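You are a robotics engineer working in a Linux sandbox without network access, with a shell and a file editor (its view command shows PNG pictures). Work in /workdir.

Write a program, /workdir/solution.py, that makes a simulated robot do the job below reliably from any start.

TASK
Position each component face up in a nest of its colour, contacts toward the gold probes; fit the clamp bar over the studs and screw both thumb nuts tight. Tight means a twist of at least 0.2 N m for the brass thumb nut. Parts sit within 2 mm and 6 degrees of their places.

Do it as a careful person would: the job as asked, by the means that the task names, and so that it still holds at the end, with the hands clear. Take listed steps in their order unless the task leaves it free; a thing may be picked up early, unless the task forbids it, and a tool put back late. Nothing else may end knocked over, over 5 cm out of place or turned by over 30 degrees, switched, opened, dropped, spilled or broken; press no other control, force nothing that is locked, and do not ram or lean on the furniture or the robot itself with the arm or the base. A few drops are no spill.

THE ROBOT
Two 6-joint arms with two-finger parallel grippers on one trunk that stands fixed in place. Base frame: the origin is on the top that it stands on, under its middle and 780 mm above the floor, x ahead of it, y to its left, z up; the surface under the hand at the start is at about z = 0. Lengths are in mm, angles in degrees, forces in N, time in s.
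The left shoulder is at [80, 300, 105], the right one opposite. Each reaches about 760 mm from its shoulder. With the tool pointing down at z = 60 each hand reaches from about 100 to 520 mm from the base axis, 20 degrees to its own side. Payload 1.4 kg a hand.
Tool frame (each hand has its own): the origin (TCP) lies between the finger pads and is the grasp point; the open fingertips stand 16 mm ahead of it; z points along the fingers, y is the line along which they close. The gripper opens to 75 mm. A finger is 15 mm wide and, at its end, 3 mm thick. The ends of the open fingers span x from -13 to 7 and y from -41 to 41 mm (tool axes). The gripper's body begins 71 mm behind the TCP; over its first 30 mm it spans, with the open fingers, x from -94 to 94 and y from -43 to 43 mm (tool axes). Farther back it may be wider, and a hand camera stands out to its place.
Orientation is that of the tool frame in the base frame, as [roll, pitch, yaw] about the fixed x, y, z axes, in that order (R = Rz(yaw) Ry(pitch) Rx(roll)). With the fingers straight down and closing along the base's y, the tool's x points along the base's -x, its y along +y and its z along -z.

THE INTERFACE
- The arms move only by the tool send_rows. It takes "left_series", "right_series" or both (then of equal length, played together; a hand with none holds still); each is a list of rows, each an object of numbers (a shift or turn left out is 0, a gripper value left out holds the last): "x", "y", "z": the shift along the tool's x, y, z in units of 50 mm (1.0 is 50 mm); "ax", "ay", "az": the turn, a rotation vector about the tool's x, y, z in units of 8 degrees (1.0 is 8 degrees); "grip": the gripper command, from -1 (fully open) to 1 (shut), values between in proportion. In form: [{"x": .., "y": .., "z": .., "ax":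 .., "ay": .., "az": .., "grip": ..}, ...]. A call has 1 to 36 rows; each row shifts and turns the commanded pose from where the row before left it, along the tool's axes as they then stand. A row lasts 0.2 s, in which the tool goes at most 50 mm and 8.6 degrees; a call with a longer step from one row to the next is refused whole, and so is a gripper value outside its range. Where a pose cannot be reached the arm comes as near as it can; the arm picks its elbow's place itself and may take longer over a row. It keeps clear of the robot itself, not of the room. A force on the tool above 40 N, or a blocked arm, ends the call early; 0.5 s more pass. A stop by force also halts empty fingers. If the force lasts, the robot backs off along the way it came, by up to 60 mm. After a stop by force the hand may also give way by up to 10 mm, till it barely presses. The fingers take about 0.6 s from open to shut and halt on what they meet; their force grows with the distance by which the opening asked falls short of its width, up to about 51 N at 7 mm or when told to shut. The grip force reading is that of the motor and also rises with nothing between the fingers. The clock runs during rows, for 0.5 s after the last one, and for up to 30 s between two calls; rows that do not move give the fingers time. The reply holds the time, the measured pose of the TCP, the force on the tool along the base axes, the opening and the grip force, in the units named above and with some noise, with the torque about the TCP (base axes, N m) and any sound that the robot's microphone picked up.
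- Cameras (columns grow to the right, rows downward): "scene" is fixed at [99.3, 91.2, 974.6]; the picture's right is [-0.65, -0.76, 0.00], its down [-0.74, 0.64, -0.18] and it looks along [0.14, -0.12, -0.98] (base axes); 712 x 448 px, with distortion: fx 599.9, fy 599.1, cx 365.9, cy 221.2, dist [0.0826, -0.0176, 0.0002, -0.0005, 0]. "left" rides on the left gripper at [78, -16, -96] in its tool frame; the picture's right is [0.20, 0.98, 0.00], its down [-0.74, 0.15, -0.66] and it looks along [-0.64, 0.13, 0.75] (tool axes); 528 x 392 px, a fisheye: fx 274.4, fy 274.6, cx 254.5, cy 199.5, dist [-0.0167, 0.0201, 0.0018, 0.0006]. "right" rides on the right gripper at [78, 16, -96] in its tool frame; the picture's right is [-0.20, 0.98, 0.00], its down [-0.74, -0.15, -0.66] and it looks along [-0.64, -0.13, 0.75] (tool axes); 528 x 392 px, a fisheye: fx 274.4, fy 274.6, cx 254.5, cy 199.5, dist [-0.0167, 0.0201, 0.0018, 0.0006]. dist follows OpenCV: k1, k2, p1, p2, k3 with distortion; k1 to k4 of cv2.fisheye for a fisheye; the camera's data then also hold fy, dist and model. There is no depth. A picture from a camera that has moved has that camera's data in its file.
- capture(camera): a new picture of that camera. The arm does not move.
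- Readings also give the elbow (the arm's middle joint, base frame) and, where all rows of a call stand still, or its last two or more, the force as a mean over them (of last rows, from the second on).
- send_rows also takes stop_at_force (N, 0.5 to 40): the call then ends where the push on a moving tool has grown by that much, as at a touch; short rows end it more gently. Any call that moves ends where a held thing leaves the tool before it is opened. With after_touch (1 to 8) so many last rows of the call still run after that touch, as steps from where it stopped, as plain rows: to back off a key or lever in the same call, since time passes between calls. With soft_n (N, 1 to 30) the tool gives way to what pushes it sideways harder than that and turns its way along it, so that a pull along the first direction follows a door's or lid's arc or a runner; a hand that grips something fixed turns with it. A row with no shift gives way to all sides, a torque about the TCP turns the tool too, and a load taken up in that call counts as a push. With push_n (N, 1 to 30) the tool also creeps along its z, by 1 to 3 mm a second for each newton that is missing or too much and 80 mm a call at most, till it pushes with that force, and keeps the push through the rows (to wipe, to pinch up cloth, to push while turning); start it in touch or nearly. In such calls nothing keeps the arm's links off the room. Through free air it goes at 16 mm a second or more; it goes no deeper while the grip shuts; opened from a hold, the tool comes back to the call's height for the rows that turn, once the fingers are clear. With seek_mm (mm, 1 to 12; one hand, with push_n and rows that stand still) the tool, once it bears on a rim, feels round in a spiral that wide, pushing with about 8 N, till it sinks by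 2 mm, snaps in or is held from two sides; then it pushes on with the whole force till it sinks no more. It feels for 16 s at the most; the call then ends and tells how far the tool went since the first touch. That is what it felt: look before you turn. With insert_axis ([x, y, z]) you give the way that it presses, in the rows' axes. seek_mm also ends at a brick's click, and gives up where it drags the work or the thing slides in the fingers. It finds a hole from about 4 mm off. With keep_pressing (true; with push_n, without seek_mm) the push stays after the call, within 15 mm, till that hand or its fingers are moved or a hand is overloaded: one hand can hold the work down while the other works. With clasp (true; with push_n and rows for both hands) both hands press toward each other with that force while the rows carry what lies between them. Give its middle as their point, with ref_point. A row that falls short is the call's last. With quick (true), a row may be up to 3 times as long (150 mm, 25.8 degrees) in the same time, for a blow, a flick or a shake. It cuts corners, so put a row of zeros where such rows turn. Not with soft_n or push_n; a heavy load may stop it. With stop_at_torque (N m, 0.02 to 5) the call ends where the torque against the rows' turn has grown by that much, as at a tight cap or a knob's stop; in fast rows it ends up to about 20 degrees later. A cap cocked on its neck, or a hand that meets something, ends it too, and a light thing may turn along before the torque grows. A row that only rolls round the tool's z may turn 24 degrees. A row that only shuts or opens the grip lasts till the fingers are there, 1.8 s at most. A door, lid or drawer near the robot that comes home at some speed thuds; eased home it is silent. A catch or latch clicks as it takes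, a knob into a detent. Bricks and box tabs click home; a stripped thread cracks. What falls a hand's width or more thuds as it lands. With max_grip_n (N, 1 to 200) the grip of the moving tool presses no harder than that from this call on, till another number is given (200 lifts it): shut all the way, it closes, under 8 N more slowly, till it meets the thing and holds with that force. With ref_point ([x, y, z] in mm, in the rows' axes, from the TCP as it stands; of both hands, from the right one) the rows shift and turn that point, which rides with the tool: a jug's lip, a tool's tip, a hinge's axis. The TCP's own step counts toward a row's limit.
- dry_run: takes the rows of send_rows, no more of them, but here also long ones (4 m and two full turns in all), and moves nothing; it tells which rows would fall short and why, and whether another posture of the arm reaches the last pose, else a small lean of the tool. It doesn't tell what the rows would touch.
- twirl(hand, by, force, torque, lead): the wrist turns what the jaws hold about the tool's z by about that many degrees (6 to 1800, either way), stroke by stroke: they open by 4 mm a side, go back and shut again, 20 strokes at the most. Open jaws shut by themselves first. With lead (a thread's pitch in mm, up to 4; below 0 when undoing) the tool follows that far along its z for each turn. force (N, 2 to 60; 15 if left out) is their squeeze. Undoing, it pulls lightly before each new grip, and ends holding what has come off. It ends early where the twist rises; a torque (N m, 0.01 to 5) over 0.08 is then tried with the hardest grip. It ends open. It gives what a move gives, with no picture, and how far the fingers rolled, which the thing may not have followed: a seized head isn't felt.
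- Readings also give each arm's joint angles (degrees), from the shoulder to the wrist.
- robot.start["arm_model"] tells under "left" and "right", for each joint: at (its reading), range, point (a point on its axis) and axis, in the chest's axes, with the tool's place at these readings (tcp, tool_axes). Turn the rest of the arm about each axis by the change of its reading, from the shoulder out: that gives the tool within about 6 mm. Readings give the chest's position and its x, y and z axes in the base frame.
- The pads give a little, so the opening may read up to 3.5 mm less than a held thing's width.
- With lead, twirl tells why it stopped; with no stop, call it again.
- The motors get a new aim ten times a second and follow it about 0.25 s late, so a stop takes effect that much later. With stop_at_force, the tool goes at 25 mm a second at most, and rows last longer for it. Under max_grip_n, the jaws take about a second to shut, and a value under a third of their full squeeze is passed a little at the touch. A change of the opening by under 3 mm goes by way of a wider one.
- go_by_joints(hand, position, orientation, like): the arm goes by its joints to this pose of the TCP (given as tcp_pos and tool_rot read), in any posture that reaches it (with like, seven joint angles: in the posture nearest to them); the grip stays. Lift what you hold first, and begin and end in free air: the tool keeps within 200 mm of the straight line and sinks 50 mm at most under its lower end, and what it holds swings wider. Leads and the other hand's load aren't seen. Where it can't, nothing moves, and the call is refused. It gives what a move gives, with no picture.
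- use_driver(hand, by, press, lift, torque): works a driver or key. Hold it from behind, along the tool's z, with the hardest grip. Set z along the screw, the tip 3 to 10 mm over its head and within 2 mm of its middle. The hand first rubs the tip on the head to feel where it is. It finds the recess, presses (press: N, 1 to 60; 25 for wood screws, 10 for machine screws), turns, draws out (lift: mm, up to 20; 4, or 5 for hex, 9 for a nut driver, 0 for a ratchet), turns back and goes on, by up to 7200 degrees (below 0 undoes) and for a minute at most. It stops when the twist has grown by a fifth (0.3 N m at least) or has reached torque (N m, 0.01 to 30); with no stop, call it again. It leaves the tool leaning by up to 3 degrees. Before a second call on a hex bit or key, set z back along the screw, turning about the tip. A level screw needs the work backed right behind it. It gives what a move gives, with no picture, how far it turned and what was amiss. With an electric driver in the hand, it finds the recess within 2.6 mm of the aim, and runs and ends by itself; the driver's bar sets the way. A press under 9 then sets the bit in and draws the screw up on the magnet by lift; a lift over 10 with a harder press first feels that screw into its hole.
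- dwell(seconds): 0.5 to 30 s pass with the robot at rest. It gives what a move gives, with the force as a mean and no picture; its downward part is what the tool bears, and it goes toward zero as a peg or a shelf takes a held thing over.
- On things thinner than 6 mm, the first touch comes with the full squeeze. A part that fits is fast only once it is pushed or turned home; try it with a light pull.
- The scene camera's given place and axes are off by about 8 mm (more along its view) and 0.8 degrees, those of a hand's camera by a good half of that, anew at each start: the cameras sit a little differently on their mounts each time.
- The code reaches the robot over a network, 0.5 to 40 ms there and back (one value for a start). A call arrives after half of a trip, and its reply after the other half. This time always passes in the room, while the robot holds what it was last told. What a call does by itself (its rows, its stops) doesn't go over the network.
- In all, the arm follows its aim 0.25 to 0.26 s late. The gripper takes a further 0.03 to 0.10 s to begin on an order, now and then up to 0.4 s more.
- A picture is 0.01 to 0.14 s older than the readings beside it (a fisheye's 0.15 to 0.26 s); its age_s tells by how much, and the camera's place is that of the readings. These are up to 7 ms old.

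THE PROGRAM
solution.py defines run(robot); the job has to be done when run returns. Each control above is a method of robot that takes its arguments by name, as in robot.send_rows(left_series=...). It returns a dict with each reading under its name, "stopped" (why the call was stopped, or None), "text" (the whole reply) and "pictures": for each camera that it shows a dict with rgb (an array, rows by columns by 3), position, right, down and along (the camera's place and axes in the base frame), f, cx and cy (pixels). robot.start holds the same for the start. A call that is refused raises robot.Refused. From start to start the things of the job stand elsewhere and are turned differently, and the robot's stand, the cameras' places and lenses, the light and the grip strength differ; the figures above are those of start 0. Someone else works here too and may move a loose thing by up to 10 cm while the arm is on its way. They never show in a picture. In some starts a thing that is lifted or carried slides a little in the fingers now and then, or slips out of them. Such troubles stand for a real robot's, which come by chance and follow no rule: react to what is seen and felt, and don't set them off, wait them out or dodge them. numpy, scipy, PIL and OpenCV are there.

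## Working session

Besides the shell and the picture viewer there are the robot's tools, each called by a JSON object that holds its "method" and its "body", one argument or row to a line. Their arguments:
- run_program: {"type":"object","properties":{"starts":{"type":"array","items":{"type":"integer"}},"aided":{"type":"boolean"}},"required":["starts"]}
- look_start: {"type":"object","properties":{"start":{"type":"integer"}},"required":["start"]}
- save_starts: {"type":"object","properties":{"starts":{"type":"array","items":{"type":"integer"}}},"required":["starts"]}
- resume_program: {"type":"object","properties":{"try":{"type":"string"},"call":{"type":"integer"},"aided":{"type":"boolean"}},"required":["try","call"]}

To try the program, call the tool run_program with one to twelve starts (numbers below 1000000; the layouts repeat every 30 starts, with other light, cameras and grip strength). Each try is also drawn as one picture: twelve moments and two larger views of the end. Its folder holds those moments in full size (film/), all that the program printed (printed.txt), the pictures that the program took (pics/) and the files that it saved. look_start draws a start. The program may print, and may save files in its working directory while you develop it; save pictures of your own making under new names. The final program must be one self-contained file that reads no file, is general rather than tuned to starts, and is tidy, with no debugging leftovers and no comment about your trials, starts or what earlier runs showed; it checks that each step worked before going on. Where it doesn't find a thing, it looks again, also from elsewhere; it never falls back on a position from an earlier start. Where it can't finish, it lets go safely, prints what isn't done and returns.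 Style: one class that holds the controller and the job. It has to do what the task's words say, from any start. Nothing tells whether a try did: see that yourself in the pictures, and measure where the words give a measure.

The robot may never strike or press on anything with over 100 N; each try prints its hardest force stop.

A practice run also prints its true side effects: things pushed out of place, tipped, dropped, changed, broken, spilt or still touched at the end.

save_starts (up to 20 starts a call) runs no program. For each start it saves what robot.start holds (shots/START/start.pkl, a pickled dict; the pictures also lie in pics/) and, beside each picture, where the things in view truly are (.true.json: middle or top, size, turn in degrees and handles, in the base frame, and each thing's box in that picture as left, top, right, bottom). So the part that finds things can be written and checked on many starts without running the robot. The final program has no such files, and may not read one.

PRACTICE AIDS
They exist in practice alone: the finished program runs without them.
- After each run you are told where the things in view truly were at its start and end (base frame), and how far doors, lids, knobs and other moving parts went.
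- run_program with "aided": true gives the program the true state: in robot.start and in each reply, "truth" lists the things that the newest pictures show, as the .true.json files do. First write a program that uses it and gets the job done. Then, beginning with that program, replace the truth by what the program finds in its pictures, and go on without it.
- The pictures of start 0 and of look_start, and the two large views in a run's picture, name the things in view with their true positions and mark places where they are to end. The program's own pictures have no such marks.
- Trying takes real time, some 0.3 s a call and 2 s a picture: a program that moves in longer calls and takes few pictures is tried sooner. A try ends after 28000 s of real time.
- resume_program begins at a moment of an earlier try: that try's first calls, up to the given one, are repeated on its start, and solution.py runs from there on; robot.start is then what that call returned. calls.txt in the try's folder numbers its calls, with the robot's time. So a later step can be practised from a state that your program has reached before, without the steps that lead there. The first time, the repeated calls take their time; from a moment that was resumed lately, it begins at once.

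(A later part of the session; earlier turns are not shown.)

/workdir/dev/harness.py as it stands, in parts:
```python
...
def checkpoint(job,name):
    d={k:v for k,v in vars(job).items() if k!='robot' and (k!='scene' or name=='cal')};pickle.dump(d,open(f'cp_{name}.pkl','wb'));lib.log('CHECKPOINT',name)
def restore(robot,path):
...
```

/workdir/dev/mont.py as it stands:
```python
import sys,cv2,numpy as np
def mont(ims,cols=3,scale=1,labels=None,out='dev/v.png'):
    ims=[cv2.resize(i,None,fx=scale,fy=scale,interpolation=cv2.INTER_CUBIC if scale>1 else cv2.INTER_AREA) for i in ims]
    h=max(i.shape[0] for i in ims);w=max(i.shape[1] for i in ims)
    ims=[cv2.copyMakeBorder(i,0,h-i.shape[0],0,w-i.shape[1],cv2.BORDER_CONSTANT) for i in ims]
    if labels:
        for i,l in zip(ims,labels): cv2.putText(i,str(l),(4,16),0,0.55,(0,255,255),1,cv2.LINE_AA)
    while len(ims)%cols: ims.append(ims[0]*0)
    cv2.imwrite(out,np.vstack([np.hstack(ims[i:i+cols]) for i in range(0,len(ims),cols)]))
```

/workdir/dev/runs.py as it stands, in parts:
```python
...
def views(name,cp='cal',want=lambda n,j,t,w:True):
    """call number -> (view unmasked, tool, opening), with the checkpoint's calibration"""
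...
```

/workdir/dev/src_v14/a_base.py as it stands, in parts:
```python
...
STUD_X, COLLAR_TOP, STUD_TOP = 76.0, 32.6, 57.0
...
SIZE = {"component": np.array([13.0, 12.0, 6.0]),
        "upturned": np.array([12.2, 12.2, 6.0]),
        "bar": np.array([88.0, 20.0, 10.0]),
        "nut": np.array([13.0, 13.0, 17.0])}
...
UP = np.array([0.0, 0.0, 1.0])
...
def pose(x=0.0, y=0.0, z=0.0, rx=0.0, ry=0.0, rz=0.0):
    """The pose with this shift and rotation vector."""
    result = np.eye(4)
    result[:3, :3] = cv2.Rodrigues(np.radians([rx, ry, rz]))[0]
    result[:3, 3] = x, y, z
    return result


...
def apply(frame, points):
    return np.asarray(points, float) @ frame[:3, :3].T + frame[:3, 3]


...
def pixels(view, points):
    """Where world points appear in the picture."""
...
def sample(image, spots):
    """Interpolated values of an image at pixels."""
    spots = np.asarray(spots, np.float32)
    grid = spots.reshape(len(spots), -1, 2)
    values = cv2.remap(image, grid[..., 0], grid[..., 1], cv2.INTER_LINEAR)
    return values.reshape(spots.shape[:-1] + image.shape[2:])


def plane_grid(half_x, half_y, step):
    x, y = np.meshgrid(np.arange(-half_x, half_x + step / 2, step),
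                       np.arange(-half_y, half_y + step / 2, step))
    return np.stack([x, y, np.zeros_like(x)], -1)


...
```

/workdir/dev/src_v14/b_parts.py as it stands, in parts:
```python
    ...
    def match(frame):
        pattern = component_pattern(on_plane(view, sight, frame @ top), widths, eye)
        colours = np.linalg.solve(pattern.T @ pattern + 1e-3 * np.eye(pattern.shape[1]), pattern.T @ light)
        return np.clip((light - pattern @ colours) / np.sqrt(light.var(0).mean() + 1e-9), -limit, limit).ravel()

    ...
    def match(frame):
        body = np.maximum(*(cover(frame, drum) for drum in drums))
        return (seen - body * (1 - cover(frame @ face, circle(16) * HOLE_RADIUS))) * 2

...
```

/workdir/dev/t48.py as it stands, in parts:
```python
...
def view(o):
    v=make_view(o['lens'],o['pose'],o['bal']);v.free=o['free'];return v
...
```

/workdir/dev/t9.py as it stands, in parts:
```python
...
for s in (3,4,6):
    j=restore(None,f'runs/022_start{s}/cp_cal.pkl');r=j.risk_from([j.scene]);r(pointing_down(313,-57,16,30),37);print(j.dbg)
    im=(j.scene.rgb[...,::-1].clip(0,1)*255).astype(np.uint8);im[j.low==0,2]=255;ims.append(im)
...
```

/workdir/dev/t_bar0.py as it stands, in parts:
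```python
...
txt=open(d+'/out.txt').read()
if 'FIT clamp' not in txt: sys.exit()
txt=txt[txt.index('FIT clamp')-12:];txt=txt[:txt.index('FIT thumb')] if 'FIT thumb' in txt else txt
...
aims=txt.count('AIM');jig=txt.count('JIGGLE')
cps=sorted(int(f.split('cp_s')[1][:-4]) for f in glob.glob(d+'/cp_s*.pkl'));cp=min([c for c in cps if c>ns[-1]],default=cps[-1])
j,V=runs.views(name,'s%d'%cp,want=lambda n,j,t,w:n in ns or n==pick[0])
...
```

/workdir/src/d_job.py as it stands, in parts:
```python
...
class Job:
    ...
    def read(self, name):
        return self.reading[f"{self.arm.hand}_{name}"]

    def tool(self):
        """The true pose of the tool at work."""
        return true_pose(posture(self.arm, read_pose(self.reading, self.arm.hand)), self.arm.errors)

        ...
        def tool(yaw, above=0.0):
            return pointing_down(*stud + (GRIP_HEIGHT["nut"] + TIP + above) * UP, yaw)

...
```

```bash
cd /workdir && cat src/a_base.py
```

```text
"""Seat six components in the test fixture, fit the clamp bar and tighten both thumb nuts.

Lengths are in mm and angles in degrees. A pose is a 4 x 4 matrix in the world frame: the base
frame, tied to where the scene camera shows the fixture. Each hand is calibrated against the
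fixture and its own fingers, and every grasp and fit is then guided by that hand's camera.
A thing's own frame has its origin in the middle of its underside.
"""
import contextlib
import itertools
from types import SimpleNamespace as Record

import cv2
import numpy as np
from numpy.linalg import inv, norm
from scipy.optimize import least_squares
from scipy.spatial.transform import Rotation
from scipy.special import erf

# The fixture: x runs through the studs, the probes stand along y = 0.
PLATE = np.array([91.7, 51.8, 17.5])        # half length, half width, top
NEST = np.array([15.3, 16.3])               # half sizes of a nest block
NEST_FLOOR, GUIDE_TOP = 26.0, 29.2
NESTS = [(x, y) for x in (-42.0, 0.0, 42.0) for y in (-22.6, 22.6)]
STUD_X, COLLAR_TOP, STUD_TOP = 76.0, 32.6, 57.0

# The loose parts: half length, half width, top. The fingers close along a part's y.
# A component that lies upturned is plain black and does not show which way is its length.
SIZE = {"component": np.array([13.0, 12.0, 6.0]),
        "upturned": np.array([12.2, 12.2, 6.0]),
        "bar": np.array([88.0, 20.0, 10.0]),
        "nut": np.array([13.0, 13.0, 17.0])}
# On a component, whose contacts lie toward its -x: from x, to x, half width.
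LABEL, CONTACT = (-7.1, 12.1, 11.12), (-13.0, -8.55, 1.85)
LABEL_TOP, CONTACT_PITCH = 6.6, 7.0
# The rims of a thumb nut: radius and height.
HUB, HEAD = [(7.0, 0.0), (7.0, 6.0)], [(12.1, 6.0), (12.5, 6.5), (12.5, 16.5), (12.1, 17.0)]
HOLE_RADIUS, BAR_HOLE = 3.1, 3.3

# Colours: range of hue, least saturation, and a typical RGB value.
COLOURS = {"red": (-20, 15, 0.45, (170, 48, 42)),
           "yellow": (40, 62, 0.6, (200, 162, 40)),
           "blue": (205, 240, 0.4, (45, 80, 155)),
           "green": (100, 143, 0.34, (45, 110, 58))}
NEST_COLOURS, BIN_COLOURS = ("red", "yellow", "blue"), ("green", "red")
BIN = np.array([75.0, 50.0, 60.0])          # the bins beside the parts: half length, half width, top

# The +y finger of a shut gripper, in tool axes: three cross-sections from the tip upward.
FINGER = np.array([[5.9, 0, 13.9], [6.4, 2.7, 14.5], [-4.0, 2.2, 13.0], [-4.6, 0, 13.8],
                   [4.7, 0, -12.1], [6.5, 7.6, -13.3], [-19.0, 7.0, -10.0], [-18.9, 0.3, -1.4],
                   [9.7, 0, -58.0], [6.6, 25.4, -56.0], [-38.0, 18.0, -42.0], [-45.9, 0.3, -42.0]])
# The undersides of the gripper's body and of its camera: middle and half sizes.
UNDERSIDES = [((-44, 0, -62), (50, 45)), ((78, 0, -80), (16, 32))]
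TIP = 14.5                                  # fingertips ahead of the TCP
FULL_OPENING = 75.0
STRAIGHT_ELBOW = 20.0                       # the elbow is kept bent beyond this reading
LENS_BLUR = 1.2                             # pixels
UP = np.array([0.0, 0.0, 1.0])


class Trouble(Exception):
    """A step did not work out."""


# ------------------------------------------------------------------------------- geometry

def pose(x=0.0, y=0.0, z=0.0, rx=0.0, ry=0.0, rz=0.0):
    """The pose with this shift and rotation vector."""
    result = np.eye(4)
    result[:3, :3] = cv2.Rodrigues(np.radians([rx, ry, rz]))[0]
    result[:3, 3] = x, y, z
    return result


def unpose(frame):
    """Shift and rotation vector of a pose."""
    return np.r_[frame[:3, 3], Rotation.from_matrix(frame[:3, :3]).as_rotvec(degrees=True)]


def apply(frame, points):
    return np.asarray(points, float) @ frame[:3, :3].T + frame[:3, 3]


def unit(vectors):
    return vectors / (norm(vectors, axis=-1, keepdims=True) + 1e-12)


def wrap(angle):
    return (angle + 180) % 360 - 180


def yaw_of(frame):
    return np.degrees(np.arctan2(frame[1, 0], frame[0, 0]))


def tilt_of(frame):
    return np.degrees(np.arccos(np.clip(frame[2, 2], -1, 1)))


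def between(start, end, share):
    return start @ pose(*unpose(inv(start) @ end) * share)


def corners(size):
    return np.array(list(itertools.product((-size[0], size[0]), (-size[1], size[1]), (0, size[2]))))


def circle(count):
    angles = np.arange(count) * 2 * np.pi / count
    return np.c_[np.cos(angles), np.sin(angles), np.zeros(count)]


def clearance(points, solids):
    """How far points stay from upright convex solids (below 0: how deep they are in one)."""
    ways = np.r_[circle(120), [UP]].T
    reaches = points @ ways
    return min(((reaches - (solid @ ways).max(0)).max(1).min() for solid in solids), default=np.inf)


def longest_run(values, test):
    """The longest stretch of consecutive values that pass a test."""
    return max((list(run) for passed, run in itertools.groupby(values, test) if passed), key=len, default=[])


def refine(residuals, found, prior, spread, noise, rounds=3, worth=50):
    """Robust Gauss-Newton steps on a pose that is expected within spread of prior.

    All residuals together count as no more than worth independent ones.
    """
    spread = np.asarray(spread, float)
    for _ in range(rounds):
        now = residuals(found)
        slope = np.array([residuals(found @ pose(*step)) - now for step in np.eye(6) * 0.02]) / 0.02
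        weighted = slope / (noise ** 2 + now ** 2) * min(1.0, worth / max(len(now), 1))
        pull = weighted @ now + unpose(inv(prior) @ found) / spread ** 2
        found = found @ pose(*-np.linalg.solve(weighted @ slope.T + np.diag(spread ** -2), pull))
    return found


# -------------------------------------------------------------------------------- cameras

def given_pose(picture):
    """The camera's pose as the robot reports it."""
    frame = pose(*picture["position"])
    axes = np.c_[picture["right"], picture["down"], picture["along"]]
    frame[:3, :3] = Rotation.from_matrix(axes).as_matrix()
    return frame


def make_view(picture, frame, balance=1.0):
    """A picture with its pose, its linear light and a mask of the pixels that show the room."""
    rgb = (np.asarray(picture["rgb"]) / 255 * balance).astype(np.float32)
    free = np.zeros(rgb.shape[:2], np.uint8)
    free[4:-4, 4:-4] = 1
    return Record(lens=picture, pose=frame, rgb=rgb, light=rgb ** 2.2, free=free,
                  on_hand=picture["model"] == "fisheye")


def pixels(view, points):
    """Where world points appear in the picture."""
    lens, k = view.lens, view.lens["dist"]
    x, y, z = np.moveaxis(apply(inv(view.pose), points), -1, 0)
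    if view.on_hand:
        radius = np.hypot(x, y) + 1e-9
        angle = np.arctan2(radius, z)
        scale = angle * np.polyval([k[3], k[2], k[1], k[0], 1], angle ** 2) / radius
        u, v = x * scale, y * scale
    else:
        x, y = x / z, y / z
        square = x * x + y * y
        scale = np.polyval([k[4], k[1], k[0], 1], square)
        u = x * scale + 2 * k[2] * x * y + k[3] * (square + 2 * x * x)
        v = y * scale + 2 * k[3] * x * y + k[2] * (square + 2 * y * y)
    return np.stack([lens["f"] * u + lens["cx"], lens["fy"] * v + lens["cy"]], -1)


def rays(view, spots):
    """World directions of the lines of sight through pixels."""
    lens = view.lens
    matrix = np.array([[lens["f"], 0, lens["cx"]], [0, lens["fy"], lens["cy"]], [0, 0, 1]])
    model = cv2.fisheye if view.on_hand else cv2
    flat = model.undistortPoints(np.array(spots, float).reshape(-1, 1, 2), matrix,
                                 np.array(lens["dist"], float)).reshape(-1, 2)
    return np.c_[flat, np.ones(len(flat))] @ view.pose[:3, :3].T


def on_plane(view, directions, plane):
    """Where lines of sight meet the z = 0 plane of a pose, in that pose's x and y."""
    eye = apply(inv(plane), view.pose[:3, 3])
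    directions = directions @ plane[:3, :3]
    return eye[:2] - directions[:, :2] * (abs(eye[2]) / np.minimum(directions[:, 2:] * np.sign(eye[2]), -1e-3))


def sample(image, spots):
    """Interpolated values of an image at pixels."""
    spots = np.asarray(spots, np.float32)
    grid = spots.reshape(len(spots), -1, 2)
    values = cv2.remap(image, grid[..., 0], grid[..., 1], cv2.INTER_LINEAR)
    return values.reshape(spots.shape[:-1] + image.shape[2:])


def plane_grid(half_x, half_y, step):
    x, y = np.meshgrid(np.arange(-half_x, half_x + step / 2, step),
                       np.arange(-half_y, half_y + step / 2, step))
    return np.stack([x, y, np.zeros_like(x)], -1)


def masked(view, solids, margin=3):
    """The view without the pixels that these convex solids cover."""
    free = view.free.copy()
    for points in solids:
        points = (points[:, None] + points[None]).reshape(-1, 3) / 2
        hull = cv2.convexHull(np.round(pixels(view, points)).astype(np.int32))
        cv2.fillConvexPoly(free, hull, 0)
        cv2.polylines(free, [hull], True, 0, max(2 * margin, 1))
    return Record(**{**vars(view), "free": free})


def brass_mask(rgb):
    """The pixels that show brass, in light or shade, with its glints."""
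    warm, blue = np.minimum(rgb[..., 0], rgb[..., 1]), rgb[..., 2]
    brass = ((warm - blue) / np.clip(warm + blue, 0.15, 0.8) > 0.26).astype(np.uint8)
    glints = (warm > 0.75) & (cv2.morphologyEx(blue, cv2.MORPH_TOPHAT, np.ones((15, 15))) > 0.15)
    return cv2.morphologyEx(brass | glints & cv2.dilate(brass, np.ones((9, 9))), cv2.MORPH_CLOSE, np.ones((5, 5)))


def colour_mask(rgb, colour):
    smooth = cv2.GaussianBlur(rgb, (0, 0), 0.7)
    if colour == "brass":
        return brass_mask(smooth)
    if colour == "black":
        value = smooth.max(-1)
        return ((value < 0.75 * np.median(value)) & (np.ptp(smooth, axis=-1) < 0.045)).astype(np.uint8)
    low, high, least, _ = COLOURS[colour]
    hue, saturation, value = cv2.split(cv2.cvtColor(smooth, cv2.COLOR_RGB2HSV))
    return (((hue - low) % 360 < high - low) & (saturation > least) & (value > 0.12)).astype(np.uint8)


# ------------------------------------------------------------------------------- outlines
# An outline is a set of edge points in a thing's frame, each with the edge's direction, the
# direction out of the thing, and the colour weights that fall across it (zeros: any change).

def outline(points, along, outward, weights=(0, 0, 0)):
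    return np.stack(np.broadcast_arrays(points, along, outward, weights), 1).astype(float)


def flat_outline(points, outward, weights=(0, 0, 0)):
    return outline(points, np.cross(outward, UP), outward, weights)


def rectangle(centre, half, shares, weights=(0, 0, 0)):
    """Outline of a level rectangle, with points at these shares of each half side."""
    sides = [(np.array(out), np.cross(out, UP)) for out in ((1, 0, 0), (-1, 0, 0), (0, 1, 0), (0, -1, 0))]
    return np.concatenate([
        flat_outline(centre + (out + np.outer(shares, along)) * [half[0], half[1], 0], out, weights)
        for out, along in sides])


def chroma(colour):
    """Colour weights that give this colour a high value and any grey none."""
    typical = (np.array(COLOURS[colour][3]) / 255) ** 2.2
    return unit(typical - typical.mean())


def edge_pixels(view, frame, edges):
    """Pixels of an outline, and its outward normals in the picture."""
    points, along, outward, _ = np.moveaxis(edges, 1, 0)
    spots = pixels(view, apply(frame, points))
    normals = unit(pixels(view, apply(frame, points + 0.1 * along)) - spots)[:, ::-1] * [1, -1]
    side = ((pixels(view, apply(frame, points + 0.1 * outward)) - spots) * normals).sum(1)
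    return spots, normals * np.sign(side)[:, None]


def find_edges(view, spots, normals, weights, reach):
    """Offsets along the normals to the strongest edge within reach, and which are real edges."""
    steps = np.arange(-reach - 1.5, reach + 1.6, 0.5)
    lines = spots[:, None] + steps[:, None] * normals[:, None]
    across = (normals[:, ::-1] * [1, -1])[:, None]
    smooth = cv2.GaussianBlur(view.light, (0, 0), 0.7)
    profile = sum(sample(smooth, lines + shift * across) for shift in (-1, 0, 1)) / 3
    fall, steps = profile[:, :-4] - profile[:, 4:], steps[3:-3]
    score = np.where(weights.any(1)[:, None], (fall * weights[:, None]).sum(-1), norm(fall, axis=-1))
    before, here, after = score[:, :-2], score[:, 1:-1], score[:, 2:]
    strength = here / np.sqrt(profile[:, 3:-3].mean(-1) + 0.005) * ((here >= before) & (here >= after))
    best = np.arange(len(spots)), np.argmax(strength * np.exp(-0.5 * (steps / reach) ** 2), 1)
    bend = np.minimum((before - 2 * here + after)[best], -1e-9)
    return steps[best[1]] + np.clip(0.25 * (before - after)[best] / bend, -1, 1), strength[best] > 0.035


def fit_outline(view, edges_at, prior, spread, reaches=(8, 4, 2)):
    """Fit a pose to the picture's edges. Gives it with the share and number of points that agree."""
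    found = prior
    for reach in reaches:
        edges = edges_at(found)
        spots, normals = edge_pixels(view, found, edges)
        shown = sample(view.free, spots) > 0 if len(edges) else np.zeros(0, bool)
        if shown.sum() < 12:
            return prior, 0.0, 0
        edges, spots, normals = edges[shown], spots[shown], normals[shown]
        offsets, real = find_edges(view, spots, normals, edges[:, 3], reach)
        points, seen, normals = edges[real, 0], (spots + offsets[:, None] * normals)[real], normals[real]

        def residuals(frame):
            return ((pixels(view, apply(frame, points)) - seen) * normals).sum(1)

        found = refine(residuals, found, prior, spread, reach / 5)
    agree = int((np.abs(residuals(found)) < 0.9).sum())
    return found, agree / shown.sum(), agree


# -------------------------------------------------------------------------------- fingers

def finger_solids(opening):
    """The fingers as four convex pieces, in tool axes."""
    return [(FINGER[first:first + 8] + [0, opening / 2, 0]) * [1, side, 1]
            for side in (-1, 1) for first in (0, 4)]


def with_tips_at(tool, point):
    """A tool pose, shifted to have its fingertips at a point."""
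    return pose(*point - apply(tool, TIP * UP)) @ tool


def hand_points(opening):
    """Points all over the fingers, and points all over the rest of the hand's underside."""
    fingers = [solid[:, None] * share + solid * (1 - share)
               for solid in finger_solids(opening) for share in (0.25, 0.5)]
    rest = [(plane_grid(*half, 10) + middle).reshape(-1, 3) for middle, half in UNDERSIDES]
    return np.reshape(fingers, (-1, 3)), np.concatenate(rest)


def finger_outline(view, tool, opening):
    pieces = []
    for solid in finger_solids(opening):
        seen = apply(inv(view.pose) @ tool, solid)
        hull = cv2.convexHull((seen[:, :2] / seen[:, 2:]).astype(np.float32), returnPoints=False).ravel()
        for a, b in zip(hull, np.roll(hull, -1)):
            if a // 4 != b // 4 or solid[[a, b], 2].min() > 0:
                count = int(norm(solid[b] - solid[a]) / 2.5) + 2
                points = solid[a] + np.outer((np.arange(count) + 0.5) / count, solid[b] - solid[a])
                points = points[points[:, 2] > -40]
                pieces.append(outline(points, unit(solid[b] - solid[a]), unit(points - solid.mean(0)),
                                      -unit(np.ones(3))))
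    return np.concatenate(pieces)


def fit_mount(view, opening):
    """The camera's true pose in the tool frame, from a view posed at its nominal place there."""
    edges = finger_outline(view, np.eye(4), opening)
    normals = edge_pixels(view, np.eye(4), edges)[1]
    shifts = np.array(list(itertools.product(np.arange(-15, 15.1, 1.5), repeat=3)))
    spots = pixels(view, edges[:, 0] + shifts[:, None])
    smooth = cv2.GaussianBlur(view.rgb, (0, 0), 1.0)
    rise = sample(smooth, spots + 2.5 * normals) - sample(smooth, spots - 2.5 * normals)
    start = pose(*shifts[np.clip(rise, -0.03, 0.08).sum((1, 2)).argmax()])
    tool, share, _ = fit_outline(view, lambda frame: finger_outline(view, frame, opening), start,
                                 [5, 5, 5, 0.3, 0.3, 0.3], (6, 3, 2))
    return inv(tool) @ view.pose, share


# -------------------------------------------------------------------------------- fixture

def blobs(view, colour, height):
    """Patches of a colour as they would lie at this height: centre, short and long side, fill."""
    mask = colour_mask(view.rgb, colour) & view.free
    width = 5 if view.on_hand else 3
    mask = cv2.morphologyEx(mask, cv2.MORPH_OPEN, np.ones((width, width), np.uint8))
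    found = []
    for contour in cv2.findContours(mask, cv2.RETR_EXTERNAL, cv2.CHAIN_APPROX_NONE)[0]:
        rim = contour[:, 0] + 0.5 * unit(contour[:, 0] - contour[:, 0].mean(0))
        rim = on_plane(view, rays(view, rim), pose(z=height)).astype(np.float32)
        centre, sides, _ = cv2.minAreaRect(rim)
        found.append(Record(colour=colour, centre=np.array(centre), short=min(sides), long=max(sides),
                            fill=cv2.contourArea(rim) / max(sides[0] * sides[1], 1), contour=contour[:, 0]))
    return found


def spot_fixture(view, near=None, covered=False):
    """The fixture's rough pose from the pattern of its nests, or None.

    Of the two poses that fit, it is the one turned more like near. Covered means that the bar is on.
    """
    centres = np.array([blob.centre for colour in NEST_COLOURS for blob in blobs(view, colour, NEST_FLOOR)
                        if blob.short > (12 if covered else 22) and 25 < blob.long < 52])
    nests, best, least = np.array(NESTS) @ [1, 1.28j if covered else 1j], None, 30.0
    centres = centres.reshape(-1, 2) @ [1, 1j]
    for a, b in itertools.permutations(centres, 2):
        for first, second in itertools.combinations(nests, 2):
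            turn = (b - a) / (second - first)
            if abs(abs(turn) - 1) < 0.15:
                middle = a - turn * first
                miss = np.abs((middle + turn * nests)[:, None] - centres).min(1).clip(max=10).sum()
                if miss < least:
                    best, least = pose(middle.real, middle.imag, rz=np.angle(turn, deg=True)), miss
    if best is not None and near is not None and abs(yaw_of(inv(near) @ best)) > 90:
        return best @ pose(rz=180)
    return best


def align_nests(view, fixture, colours):
    """The fixture's pose, shifted to where the view shows the outer ends of its nests."""
    shifts, patch, score = plane_grid(46, 46, 2).reshape(-1, 1, 3), plane_grid(14, 7, 3.5).reshape(-1, 3), 0
    for (x, y), colour in zip(NESTS, colours):
        points = shifts + apply(fixture, patch + [x, 1.35 * y, GUIDE_TOP])
        score = score + sample(colour_mask(view.rgb, colour), pixels(view, points)).mean(1)
    return pose(*shifts[score >= 0.95 * score.max()].mean((0, 1))) @ fixture


def nest_colours(view, fixture):
    floors = [pixels(view, apply(fixture @ pose(x, y, NEST_FLOOR), plane_grid(9, 9, 3))) for x, y in NESTS]
    masks = {colour: colour_mask(view.rgb, colour) for colour in NEST_COLOURS}
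    return [max(masks, key=lambda colour: sample(masks[colour], floor).sum()) for floor in floors]


def white_balance(view, fixture):
    """Channel gains that make the fixture's plate grey."""
    points = rectangle(PLATE[2] * UP, (78, 46), np.linspace(-1, 1, 15))[:, 0]
    colours = sample(cv2.blur(view.rgb, (3, 3)), pixels(view, apply(fixture, points))) + 1e-3
    return np.clip(np.median(colours.mean(1, keepdims=True) / colours, 0), 0.8, 1.25)


def behind_boxes(points, eye, boxes):
    """Which points are hidden from the eye by boxes, each a lowest and a highest corner."""
    crossings = (np.asarray(boxes, float)[None] - points[:, None, None]) / (eye - points + 1e-9)[:, None, None]
    enter, leave = crossings.min(2).max(-1), crossings.max(2).min(-1)
    return ((leave > enter) & (leave > 0.004)).any(1)


def box(x, y, bottom, size):
    return [[x - size[0], y - size[1], bottom], [x + size[0], y + size[1], bottom + size[2]]]


def fixture_outline(view, frame, colours, loaded):
    """The edges of the plate and the nests that show; loaded lists the boxes of what is on them.

    The top of a wall that faces the camera is easily taken for its foot, so it counts less or not at all.
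    """
    def facing(edges):
        return ((eye - edges[:, 0]) * edges[:, 2]).sum(1) > 2.5

    eye = apply(inv(frame), view.pose[:3, 3])
    plate = rectangle(PLATE[2] * UP, PLATE, np.linspace(-0.95, 0.95, 26))
    pieces = [plate[~facing(plate)], plate[facing(plate)][::3]]
    boxes = [box(0, 0, 0, (60, 4, 29))] + list(loaded)
    for side in (-1, 1):
        boxes += [box(side * STUD_X, 0, 0, (9, 9, COLLAR_TOP + 1)), box(side * STUD_X, 0, 0, (5, 5, STUD_TOP))]
    for (x, y), colour in zip(NESTS, colours):
        boxes += [box(x, y, 0, (*NEST, NEST_FLOOR)), box(x, 0, 27, (9, 10, 4))]
        tops = [rectangle((x, y, GUIDE_TOP), NEST + 0.2, (-0.85, -0.75, 0.75, 0.85), chroma(colour))]
        if all(norm(np.mean(each, 0)[:2] - (x, y)) > 1 for each in loaded):
            tops.append(rectangle((x, y, NEST_FLOOR), NEST, np.linspace(-0.36, 0.36, 7), chroma(colour)))
        lacking = np.eye(3)[np.argmin(COLOURS[colour][3])]
        foot = rectangle((x, y, PLATE[2]), NEST, np.linspace(-0.8, 0.8, 7), -lacking)
        pieces += [top[~facing(top)] for top in tops] + [foot[facing(foot)]]
    edges = np.concatenate(pieces)
    return edges[~behind_boxes(edges[:, 0] + 0.05 * edges[:, 2], eye, boxes)]
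```

```bash
cd /workdir && ls runs/052_start81/pics | sed -n '150,240p' | tr '\n' ' '; cat dev/runs.py; cat dev/crop.py; cat dev/lib.py | head -60; grep -h "check clamp bar" runs/04[0-9]*/printed.txt runs/05*/printed.txt runs/04[0-9]*/log.txt runs/05*/log.txt 2>/dev/null | sed 's/.*\] //' | sort | uniq -c | awk '{printf "%s:%s(%s) ", $2,$3,$1}'
```

```text
387_left.png 398_left.json 398_left.png 407_left.json 407_left.png 420_right.json 420_right.png 423_right.json 423_right.png 426_right.json 426_right.png 433_right.json 433_right.png 438_right.json 438_right.png 441_right.json 441_right.png 444_right.json 444_right.png 449_right.json 449_right.png 456_right.json 456_right.png 460_right.json 460_right.png 468_left.json 468_left.png 473_left.json 473_left.png 476_left.json 476_left.png 480_left.json 480_left.png 487_left.json 487_left.png 497_left.json 497_left.png 504_right.json 504_right.png 508_right.json 508_right.png 511_right.json 511_right.png 520_right.json 520_right.png 524_right.json 524_right.png 527_right.json 527_right.png 530_right.json 530_right.png 536_right.json 536_right.png 544_right.json 544_right.png 548_right.json 548_right.png 552_right.json 552_right.png 558_right.json 558_right.png 561_right.json 561_right.png 564_right.json 564_right.png 576_right.json 576_right.png 584_right.json 584_right.png 591_right.json 591_right.png 594_right.json 594_right.png 597_right.json 597_right.png 604_right.json 604_right.png 608_right.json 608_right.png 611_right.json 611_right.png 614_right.json 614_right.png 619_right.json 619_right.png 627_right.json 627_right.png 631_right.json 631_right.png 635_right.json 635_right.png import glob,pickle,cv2,os
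def rundir(name):
    name=str(name)
    return '/workdir/runs/'+name if 'start' in name else (sorted(glob.glob('/workdir/runs/*_start'+name[1:]))[-1] if name[0]=='s' else glob.glob('/workdir/runs/'+name+'*')[0])
def picfiles(run):
    fs=sorted([f for f in glob.glob(run+'/pics/*.png') if not os.path.basename(f).startswith('000_')],key=lambda f:int(os.path.basename(f).split('_')[0]))
    L=pickle.load(open(run+'/log.pkl','rb'))
    ns=[i+1 for i,c in enumerate(L['calls']) if c[0]=='capture']
    return dict(zip(ns,fs[len(fs)-len(ns):])),L
def load(name):
    run=rundir(name);P,L=picfiles(run)
    for n,f in P.items():
        for p in L['calls'][n-1][2]['pictures'].values(): p['rgb']=cv2.imread(f)[...,::-1].copy()
    return L
def views(name,cp='cal',want=lambda n,j,t,w:True):
    """call number -> (view unmasked, tool, opening), with the checkpoint's calibration"""
    import lib
    from harness import restore
    lib.log=lambda *a,**k:None
    L=load(name);j=restore(None,rundir(name)+f'/cp_{cp}.pkl');out={};r=L['start']
    for i,(m,kw,rep) in enumerate(L['calls']):
        if isinstance(rep,dict) and 'left_tcp_pos' in rep: r=rep
        if m=='capture' and kw['camera']!='scene':
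            j.arm=[a for a in j.arms if a.hand==kw['camera']][0];j.reading=r;t=j.tool()
            if not want(i+1,j,t,j.read('gripper_width')): continue
            v=lib.make_view(rep['pictures'][kw['camera']],t@j.arm.mount,j.arm.balance);w=j.read('gripper_width')
            out[i+1]=lib.Record(raw=v,view=lib.masked(v,[lib.apply(t,s) for s in lib.finger_solids(w)],2),tool=t,width=w,reading=r,arm=j.arm)
    return j,out
import sys,cv2,glob
sys.path.insert(0,'/workdir/dev')
from mont import mont
from runs import *
import os
if os.path.exists("/workdir/dev/v.png"): os.remove("/workdir/dev/v.png")
P,L=picfiles(rundir(sys.argv[1]));x0,y0,x1,y1=map(int,sys.argv[2:6]);sc=float(sys.argv[6]);cols=int(sys.argv[7])
ns=[]
for a in sys.argv[8:]:
    if '-' in a: lo,hi=map(int,a.split('-'));ns+=[n for n in P if lo<=n<=hi]
    else: ns.append(min(P,key=lambda n:abs(n-int(a))))
mont([cv2.imread(P[n])[y0:y1,x0:x1] for n in ns],cols,sc,ns,'/workdir/dev/v.png')
import glob as _g, pickle, json, time, sys, os
for _f in sorted(_g.glob('/workdir/src/[a-z]_*.py')):
    exec(compile(open(_f).read(), _f, 'exec'))
np.set_printoptions(precision=2,suppress=True,linewidth=200)
def truth(job,part=None):
    part=part or job.held;T=[t for t in job.reading.get('truth',[]) if part.name in t['name']]
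    at=(job.fixture@part.place)[:2,3]
    T=[t for t in T if norm(t['centre'][:2]-at)<28]
    return 'T'+' '.join('%d/%d'%(t['centre'][2],t['tilt']) for t in T)
```

```bash
cd /workdir && python3 dev/crop.py 052_start81 0 0 712 448 0.9 3 621 662 666 683 685 678; cat dev/lg; for r in runs/04[0-9]*_start* runs/05*_start*; do W=200 dev/lg $(basename $r) 0 5000 2>/dev/null | grep "check clamp bar" | sed 's/.*\] //' | tr '\n' ';' ; done
```

```text
#!/bin/sh
# lg RUN lo hi [exclude]
awk -F'[][ ]' -v a=$2 -v b=$3 '$2>=a && $2<=b' /workdir/runs/$1/out.txt | grep -v "${4:-zzzz}" | cut -c1-${W:-150}
0.79 T38/0;0.7 T38/0;0.69 T38/0;0.71 T38/0;0.67 T38/0;0.8 T38/0;0.7 T38/0;0.65 T38/0;0.72 T38/0;0.74 T38/0;0.44 T;0.72 T38/0;0.68 T38/0;0.7 T38/0;0.71 T38/0;0.72 T38/0;0.63 T38/0;0.68 T38/0;0.74 T38/0;0.74 T38/0;0.69 T38/0;0.68 T38/0;0.39 T;0.7 T38/0;0.76 T38/0;0.65 T38/0;0.63 T38/0;0.65 T38/0;0.7 T38/0;0.72 T38/0;0.63 T38/0;0.64 T38/0;0.7 T38/0;0.66 T38/0;0.83 T38/0;0.5 T;0.52 T;0.52 T;0.66 T38/0;0.69 T38/0;
```

View /workdir/dev/v.png

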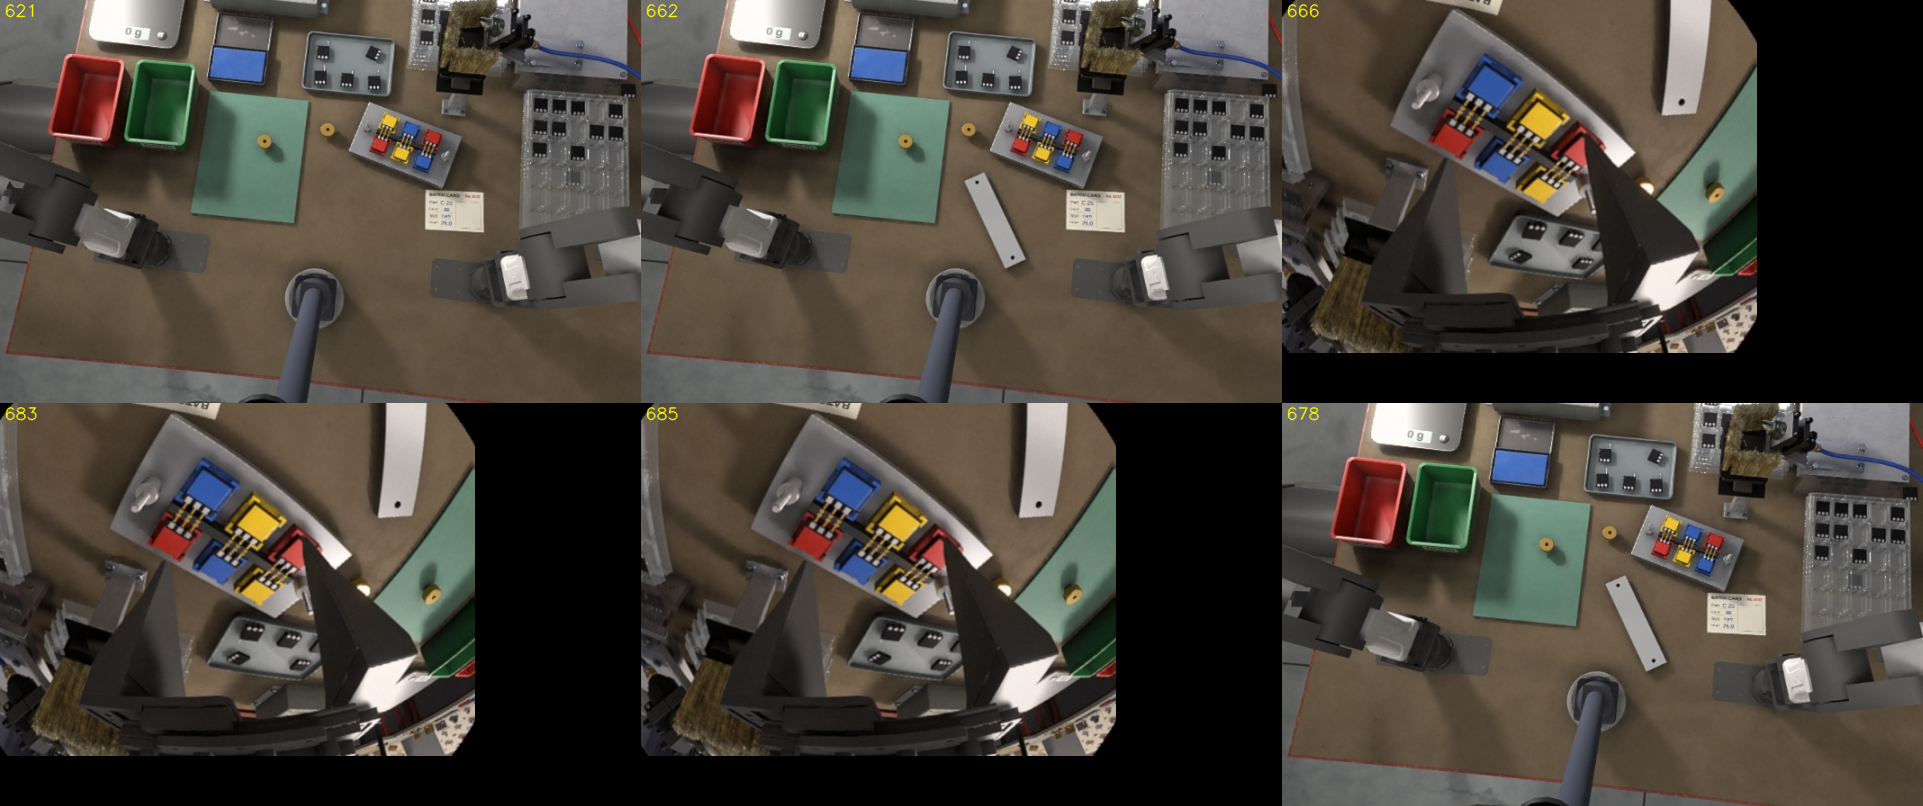

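```bash
cd /workdir/dev && cat > t_plain.py <<'EOF'
import sys,re,glob,os
from lib import *
import runs
def share(view,frame,hw=16):
    spots = pixels(view, apply(frame, plane_grid(60, hw, 4) + SIZE["bar"][2] * UP))
    top = sample(view.rgb, spots)[sample(view.free, spots) > 0]
    return (round(float(np.mean(top.min(-1) > 0.72 * top.max(-1))),2) if len(top) else -1), len(top)
num=lambda s:[float(x) for x in s.split()]
for run in sorted(glob.glob('/workdir/runs/052_*')+glob.glob('/workdir/runs/047_*')+glob.glob('/workdir/runs/04[0-3]_*')):
    name=os.path.basename(run)
    if not os.path.exists(run+'/cp_cal.pkl'): continue
    lines=open(run+'/out.txt').read().split('\n');ev=[];bar=False;fx=None;rel=None
    for l in lines:
        m=re.match(r'\[(\d+) \d+\]\s+(.*)',l)
        if not m: continue
        n,t=int(m[1]),m[2]
        if t.startswith('FIT'): bar='bar' in t
        if t.startswith('scene [') and fx is None: fx=pose(*num(t[7:-1]))
        if t.startswith('fixture ['): rel=pose(*num(t[9:t.index(']')]))
        if bar and t.startswith('pick'): ev.append(('pick',n,pose(*num(t[t.index('[')+1:t.index(']')])),t.split()[-1]))
        if t.startswith('check clamp'): ev.append(('in' if 'T3' in t else 'NOT',n,fx@rel@pose(z=COLLAR_TOP),t.split()[-2]))
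        if t.startswith('CHECKPOINT'): last=(n,fx@rel@pose(z=COLLAR_TOP)) if rel is not None else None
        if t.startswith('FIT clamp') and not any(e[0]=='bare' for e in ev): ev+= [('bare',*last,''),('bare',last[0],last[1]@pose(z=22),'')]
        if bar and t.startswith('in hand'): ev.append(('hand',n,None,''))
    ns={e[1] for e in ev}
    j,V=runs.views(name,cp=sorted([os.path.basename(f)[3:-4] for f in glob.glob(run+'/cp_s*.pkl')],key=lambda s:int(s[1:]))[-1],want=lambda n,*a:n in ns)
    out=[];inh=None
    for k,n,f,q in ev:
        if n not in V: continue
        if k=='hand': f=V[n].tool@inh
        if k=='pick': inh=inv(V[n].tool)@f; inh=pose(z=-9.5)@inh
        out.append('%s %s'%(k,share(V[n].view,f)[0]))
    print(name[:3]+name[9:],' '.join(out),flush=True)
EOF
timeout 570 python3 t_plain.py
```

```text
04120 bare 0.46 bare 0.43 pick 1.0 pick 1.0 pick 1.0 hand 1.0 hand 1.0 hand 1.0 hand 1.0 in 1.0
04121 bare 0.48 bare 0.51 pick 1.0 pick 1.0 pick 1.0 pick 1.0 pick 1.0 pick 1.0 hand 1.0 hand 1.0 hand 1.0 hand 1.0 in 1.0
04123 bare 0.45 bare 0.47 pick 1.0 pick 1.0 pick 1.0 pick 1.0 pick 1.0 pick 1.0 hand 1.0 hand 1.0 hand 1.0 hand 1.0 in 1.0
04124 bare 0.45 bare 0.24 pick 1.0 pick 1.0 pick 1.0 hand 1.0 hand 1.0 hand 1.0 hand 1.0 in 1.0
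04752 bare 0.39 bare 0.45 pick 1.0 pick 1.0 pick 1.0 hand 1.0 hand 1.0 hand 1.0 hand 1.0 in 1.0
04760 bare 0.42 bare 0.34 pick 1.0 pick 1.0 pick 1.0 hand 1.0 hand 1.0 hand 1.0 hand 1.0 hand 1.0 hand 1.0 hand 1.0 hand 1.0 hand 1.0 hand 1.0 hand 1.0 hand 1.0 hand 1.0 hand 1.0 hand 1.0 hand 1.0 hand 1.0 hand 1.0 hand 1.0 hand 1.0 hand 1.0 pick 1.0 pick 1.0 pick 1.0 hand 0.99 pick 1.0 pick 1.0 pick 1.0 hand 1.0 hand 1.0 hand 1.0 hand 1.0 hand 1.0 hand 1.0 hand 1.0 hand 1.0 in 1.0
04761 bare 0.46 bare 0.49 pick 1.0 pick 1.0 pick 1.0 hand 1.0 hand 1.0 hand 1.0 hand 1.0 hand 1.0 in 1.0
04762 bare 0.43 bare 0.42 pick 1.0 pick 1.0 pick 1.0 pick 1.0 pick 1.0 pick 1.0 hand 1.0 hand 1.0 hand 1.0 hand 1.0 in 0.9
04763 bare 0.49 bare 0.47 pick 1.0 pick 1.0 pick 1.0 hand 1.0 hand 1.0 hand 1.0 hand 1.0 in 1.0
04765 bare 0.44 bare 0.44 pick 1.0 pick 1.0 pick 1.0 pick 1.0 pick 1.0 pick 1.0 hand 1.0 hand 1.0 hand 1.0 hand 1.0 in 1.0
04766 bare 0.41 bare 0.33 pick 1.0 pick 1.0 pick 1.0 hand 1.0 hand 1.0 hand 1.0 hand 1.0 in 1.0
04767 bare 0.44 bare 0.39 pick 1.0 pick 1.0 pick 1.0 hand 1.0 hand 1.0 hand 1.0 hand 1.0 in 1.0
04768 bare 0.4 bare 0.47 pick 1.0 pick 1.0 pick 1.0 hand 1.0 hand 1.0 hand 1.0 hand 1.0 in 1.0
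04769 bare 0.45 bare 0.42 pick 1.0 pick 1.0 pick 1.0 NOT 0.43 pick 1.0 pick 1.0 pick 1.0 hand 1.0 hand 1.0 hand 1.0 hand 1.0 in 1.0
04770 bare 0.43 bare 0.49 pick 1.0 pick 1.0 pick 1.0 hand 1.0 hand 1.0 hand 1.0 hand 1.0 in 1.0
04772 bare 0.49 bare 0.43 pick 1.0 pick 1.0 pick 1.0 hand 1.0 hand 1.0 hand 1.0 hand 1.0 in 1.0
05250 bare 0.43 bare 0.4 pick 1.0 pick 1.0 pick 1.0 hand 1.0 hand 1.0 hand 1.0 hand 1.0 in 1.0
05271 bare 0.44 bare 0.4 pick 1.0 pick 1.0 pick 1.0 hand 1.0 hand 1.0 hand 1.0 hand 1.0 in 1.0
05273 bare 0.45 bare 0.43 pick 1.0 pick 1.0 pick 1.0 hand 1.0 hand 1.0 hand 1.0 hand 1.0 in 1.0
05274 bare 0.43 bare 0.39 pick 1.0 pick 1.0 pick 1.0 hand 1.0 hand 1.0 hand 1.0 hand 1.0 in 1.0
05275 bare 0.46 bare 0.47 pick 1.0 pick 1.0 pick 1.0 hand 1.0 hand 1.0 hand 1.0 hand 1.0 in 1.0
05276 bare 0.43 bare 0.41 pick 1.0 pick 1.0 pick 1.0 pick 1.0 pick 1.0 pick 1.0 hand 1.0 hand 1.0 hand 1.0 hand 1.0 in 1.0
05277 bare 0.45 bare 0.43 pick 1.0 pick 1.0 pick 1.0 hand 1.0 hand 1.0 hand 1.0 hand 1.0 in 1.0
05278 bare 0.5 bare 0.52 pick 1.0 pick 1.0 pick 1.0 hand 1.0 hand 1.0 hand 1.0 hand 1.0 in 1.0
05279 bare 0.47 bare 0.54 pick 1.0 pick 1.0 pick 1.0 pick 1.0 pick 1.0 pick 1.0 hand 1.0 hand 1.0 hand 1.0 hand 1.0 in 1.0
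05281 bare 0.51 bare 0.43 pick 1.0 pick 1.0 pick 1.0 pick 1.0 pick 1.0 pick 1.0 NOT 0.46 pick 0.49 NOT 0.47 NOT 0.47
05283 bare 0.42 bare 0.42 pick 1.0 pick 1.0 pick 1.0 hand 1.0 hand 1.0 hand 1.0 hand 1.0 in 1.0
05284 bare 0.43 bare 0.47 pick 1.0 pick 1.0 pick 1.0 hand 1.0 hand 1.0 hand 1.0 hand 1.0 hand 1.0 in 1.0
```

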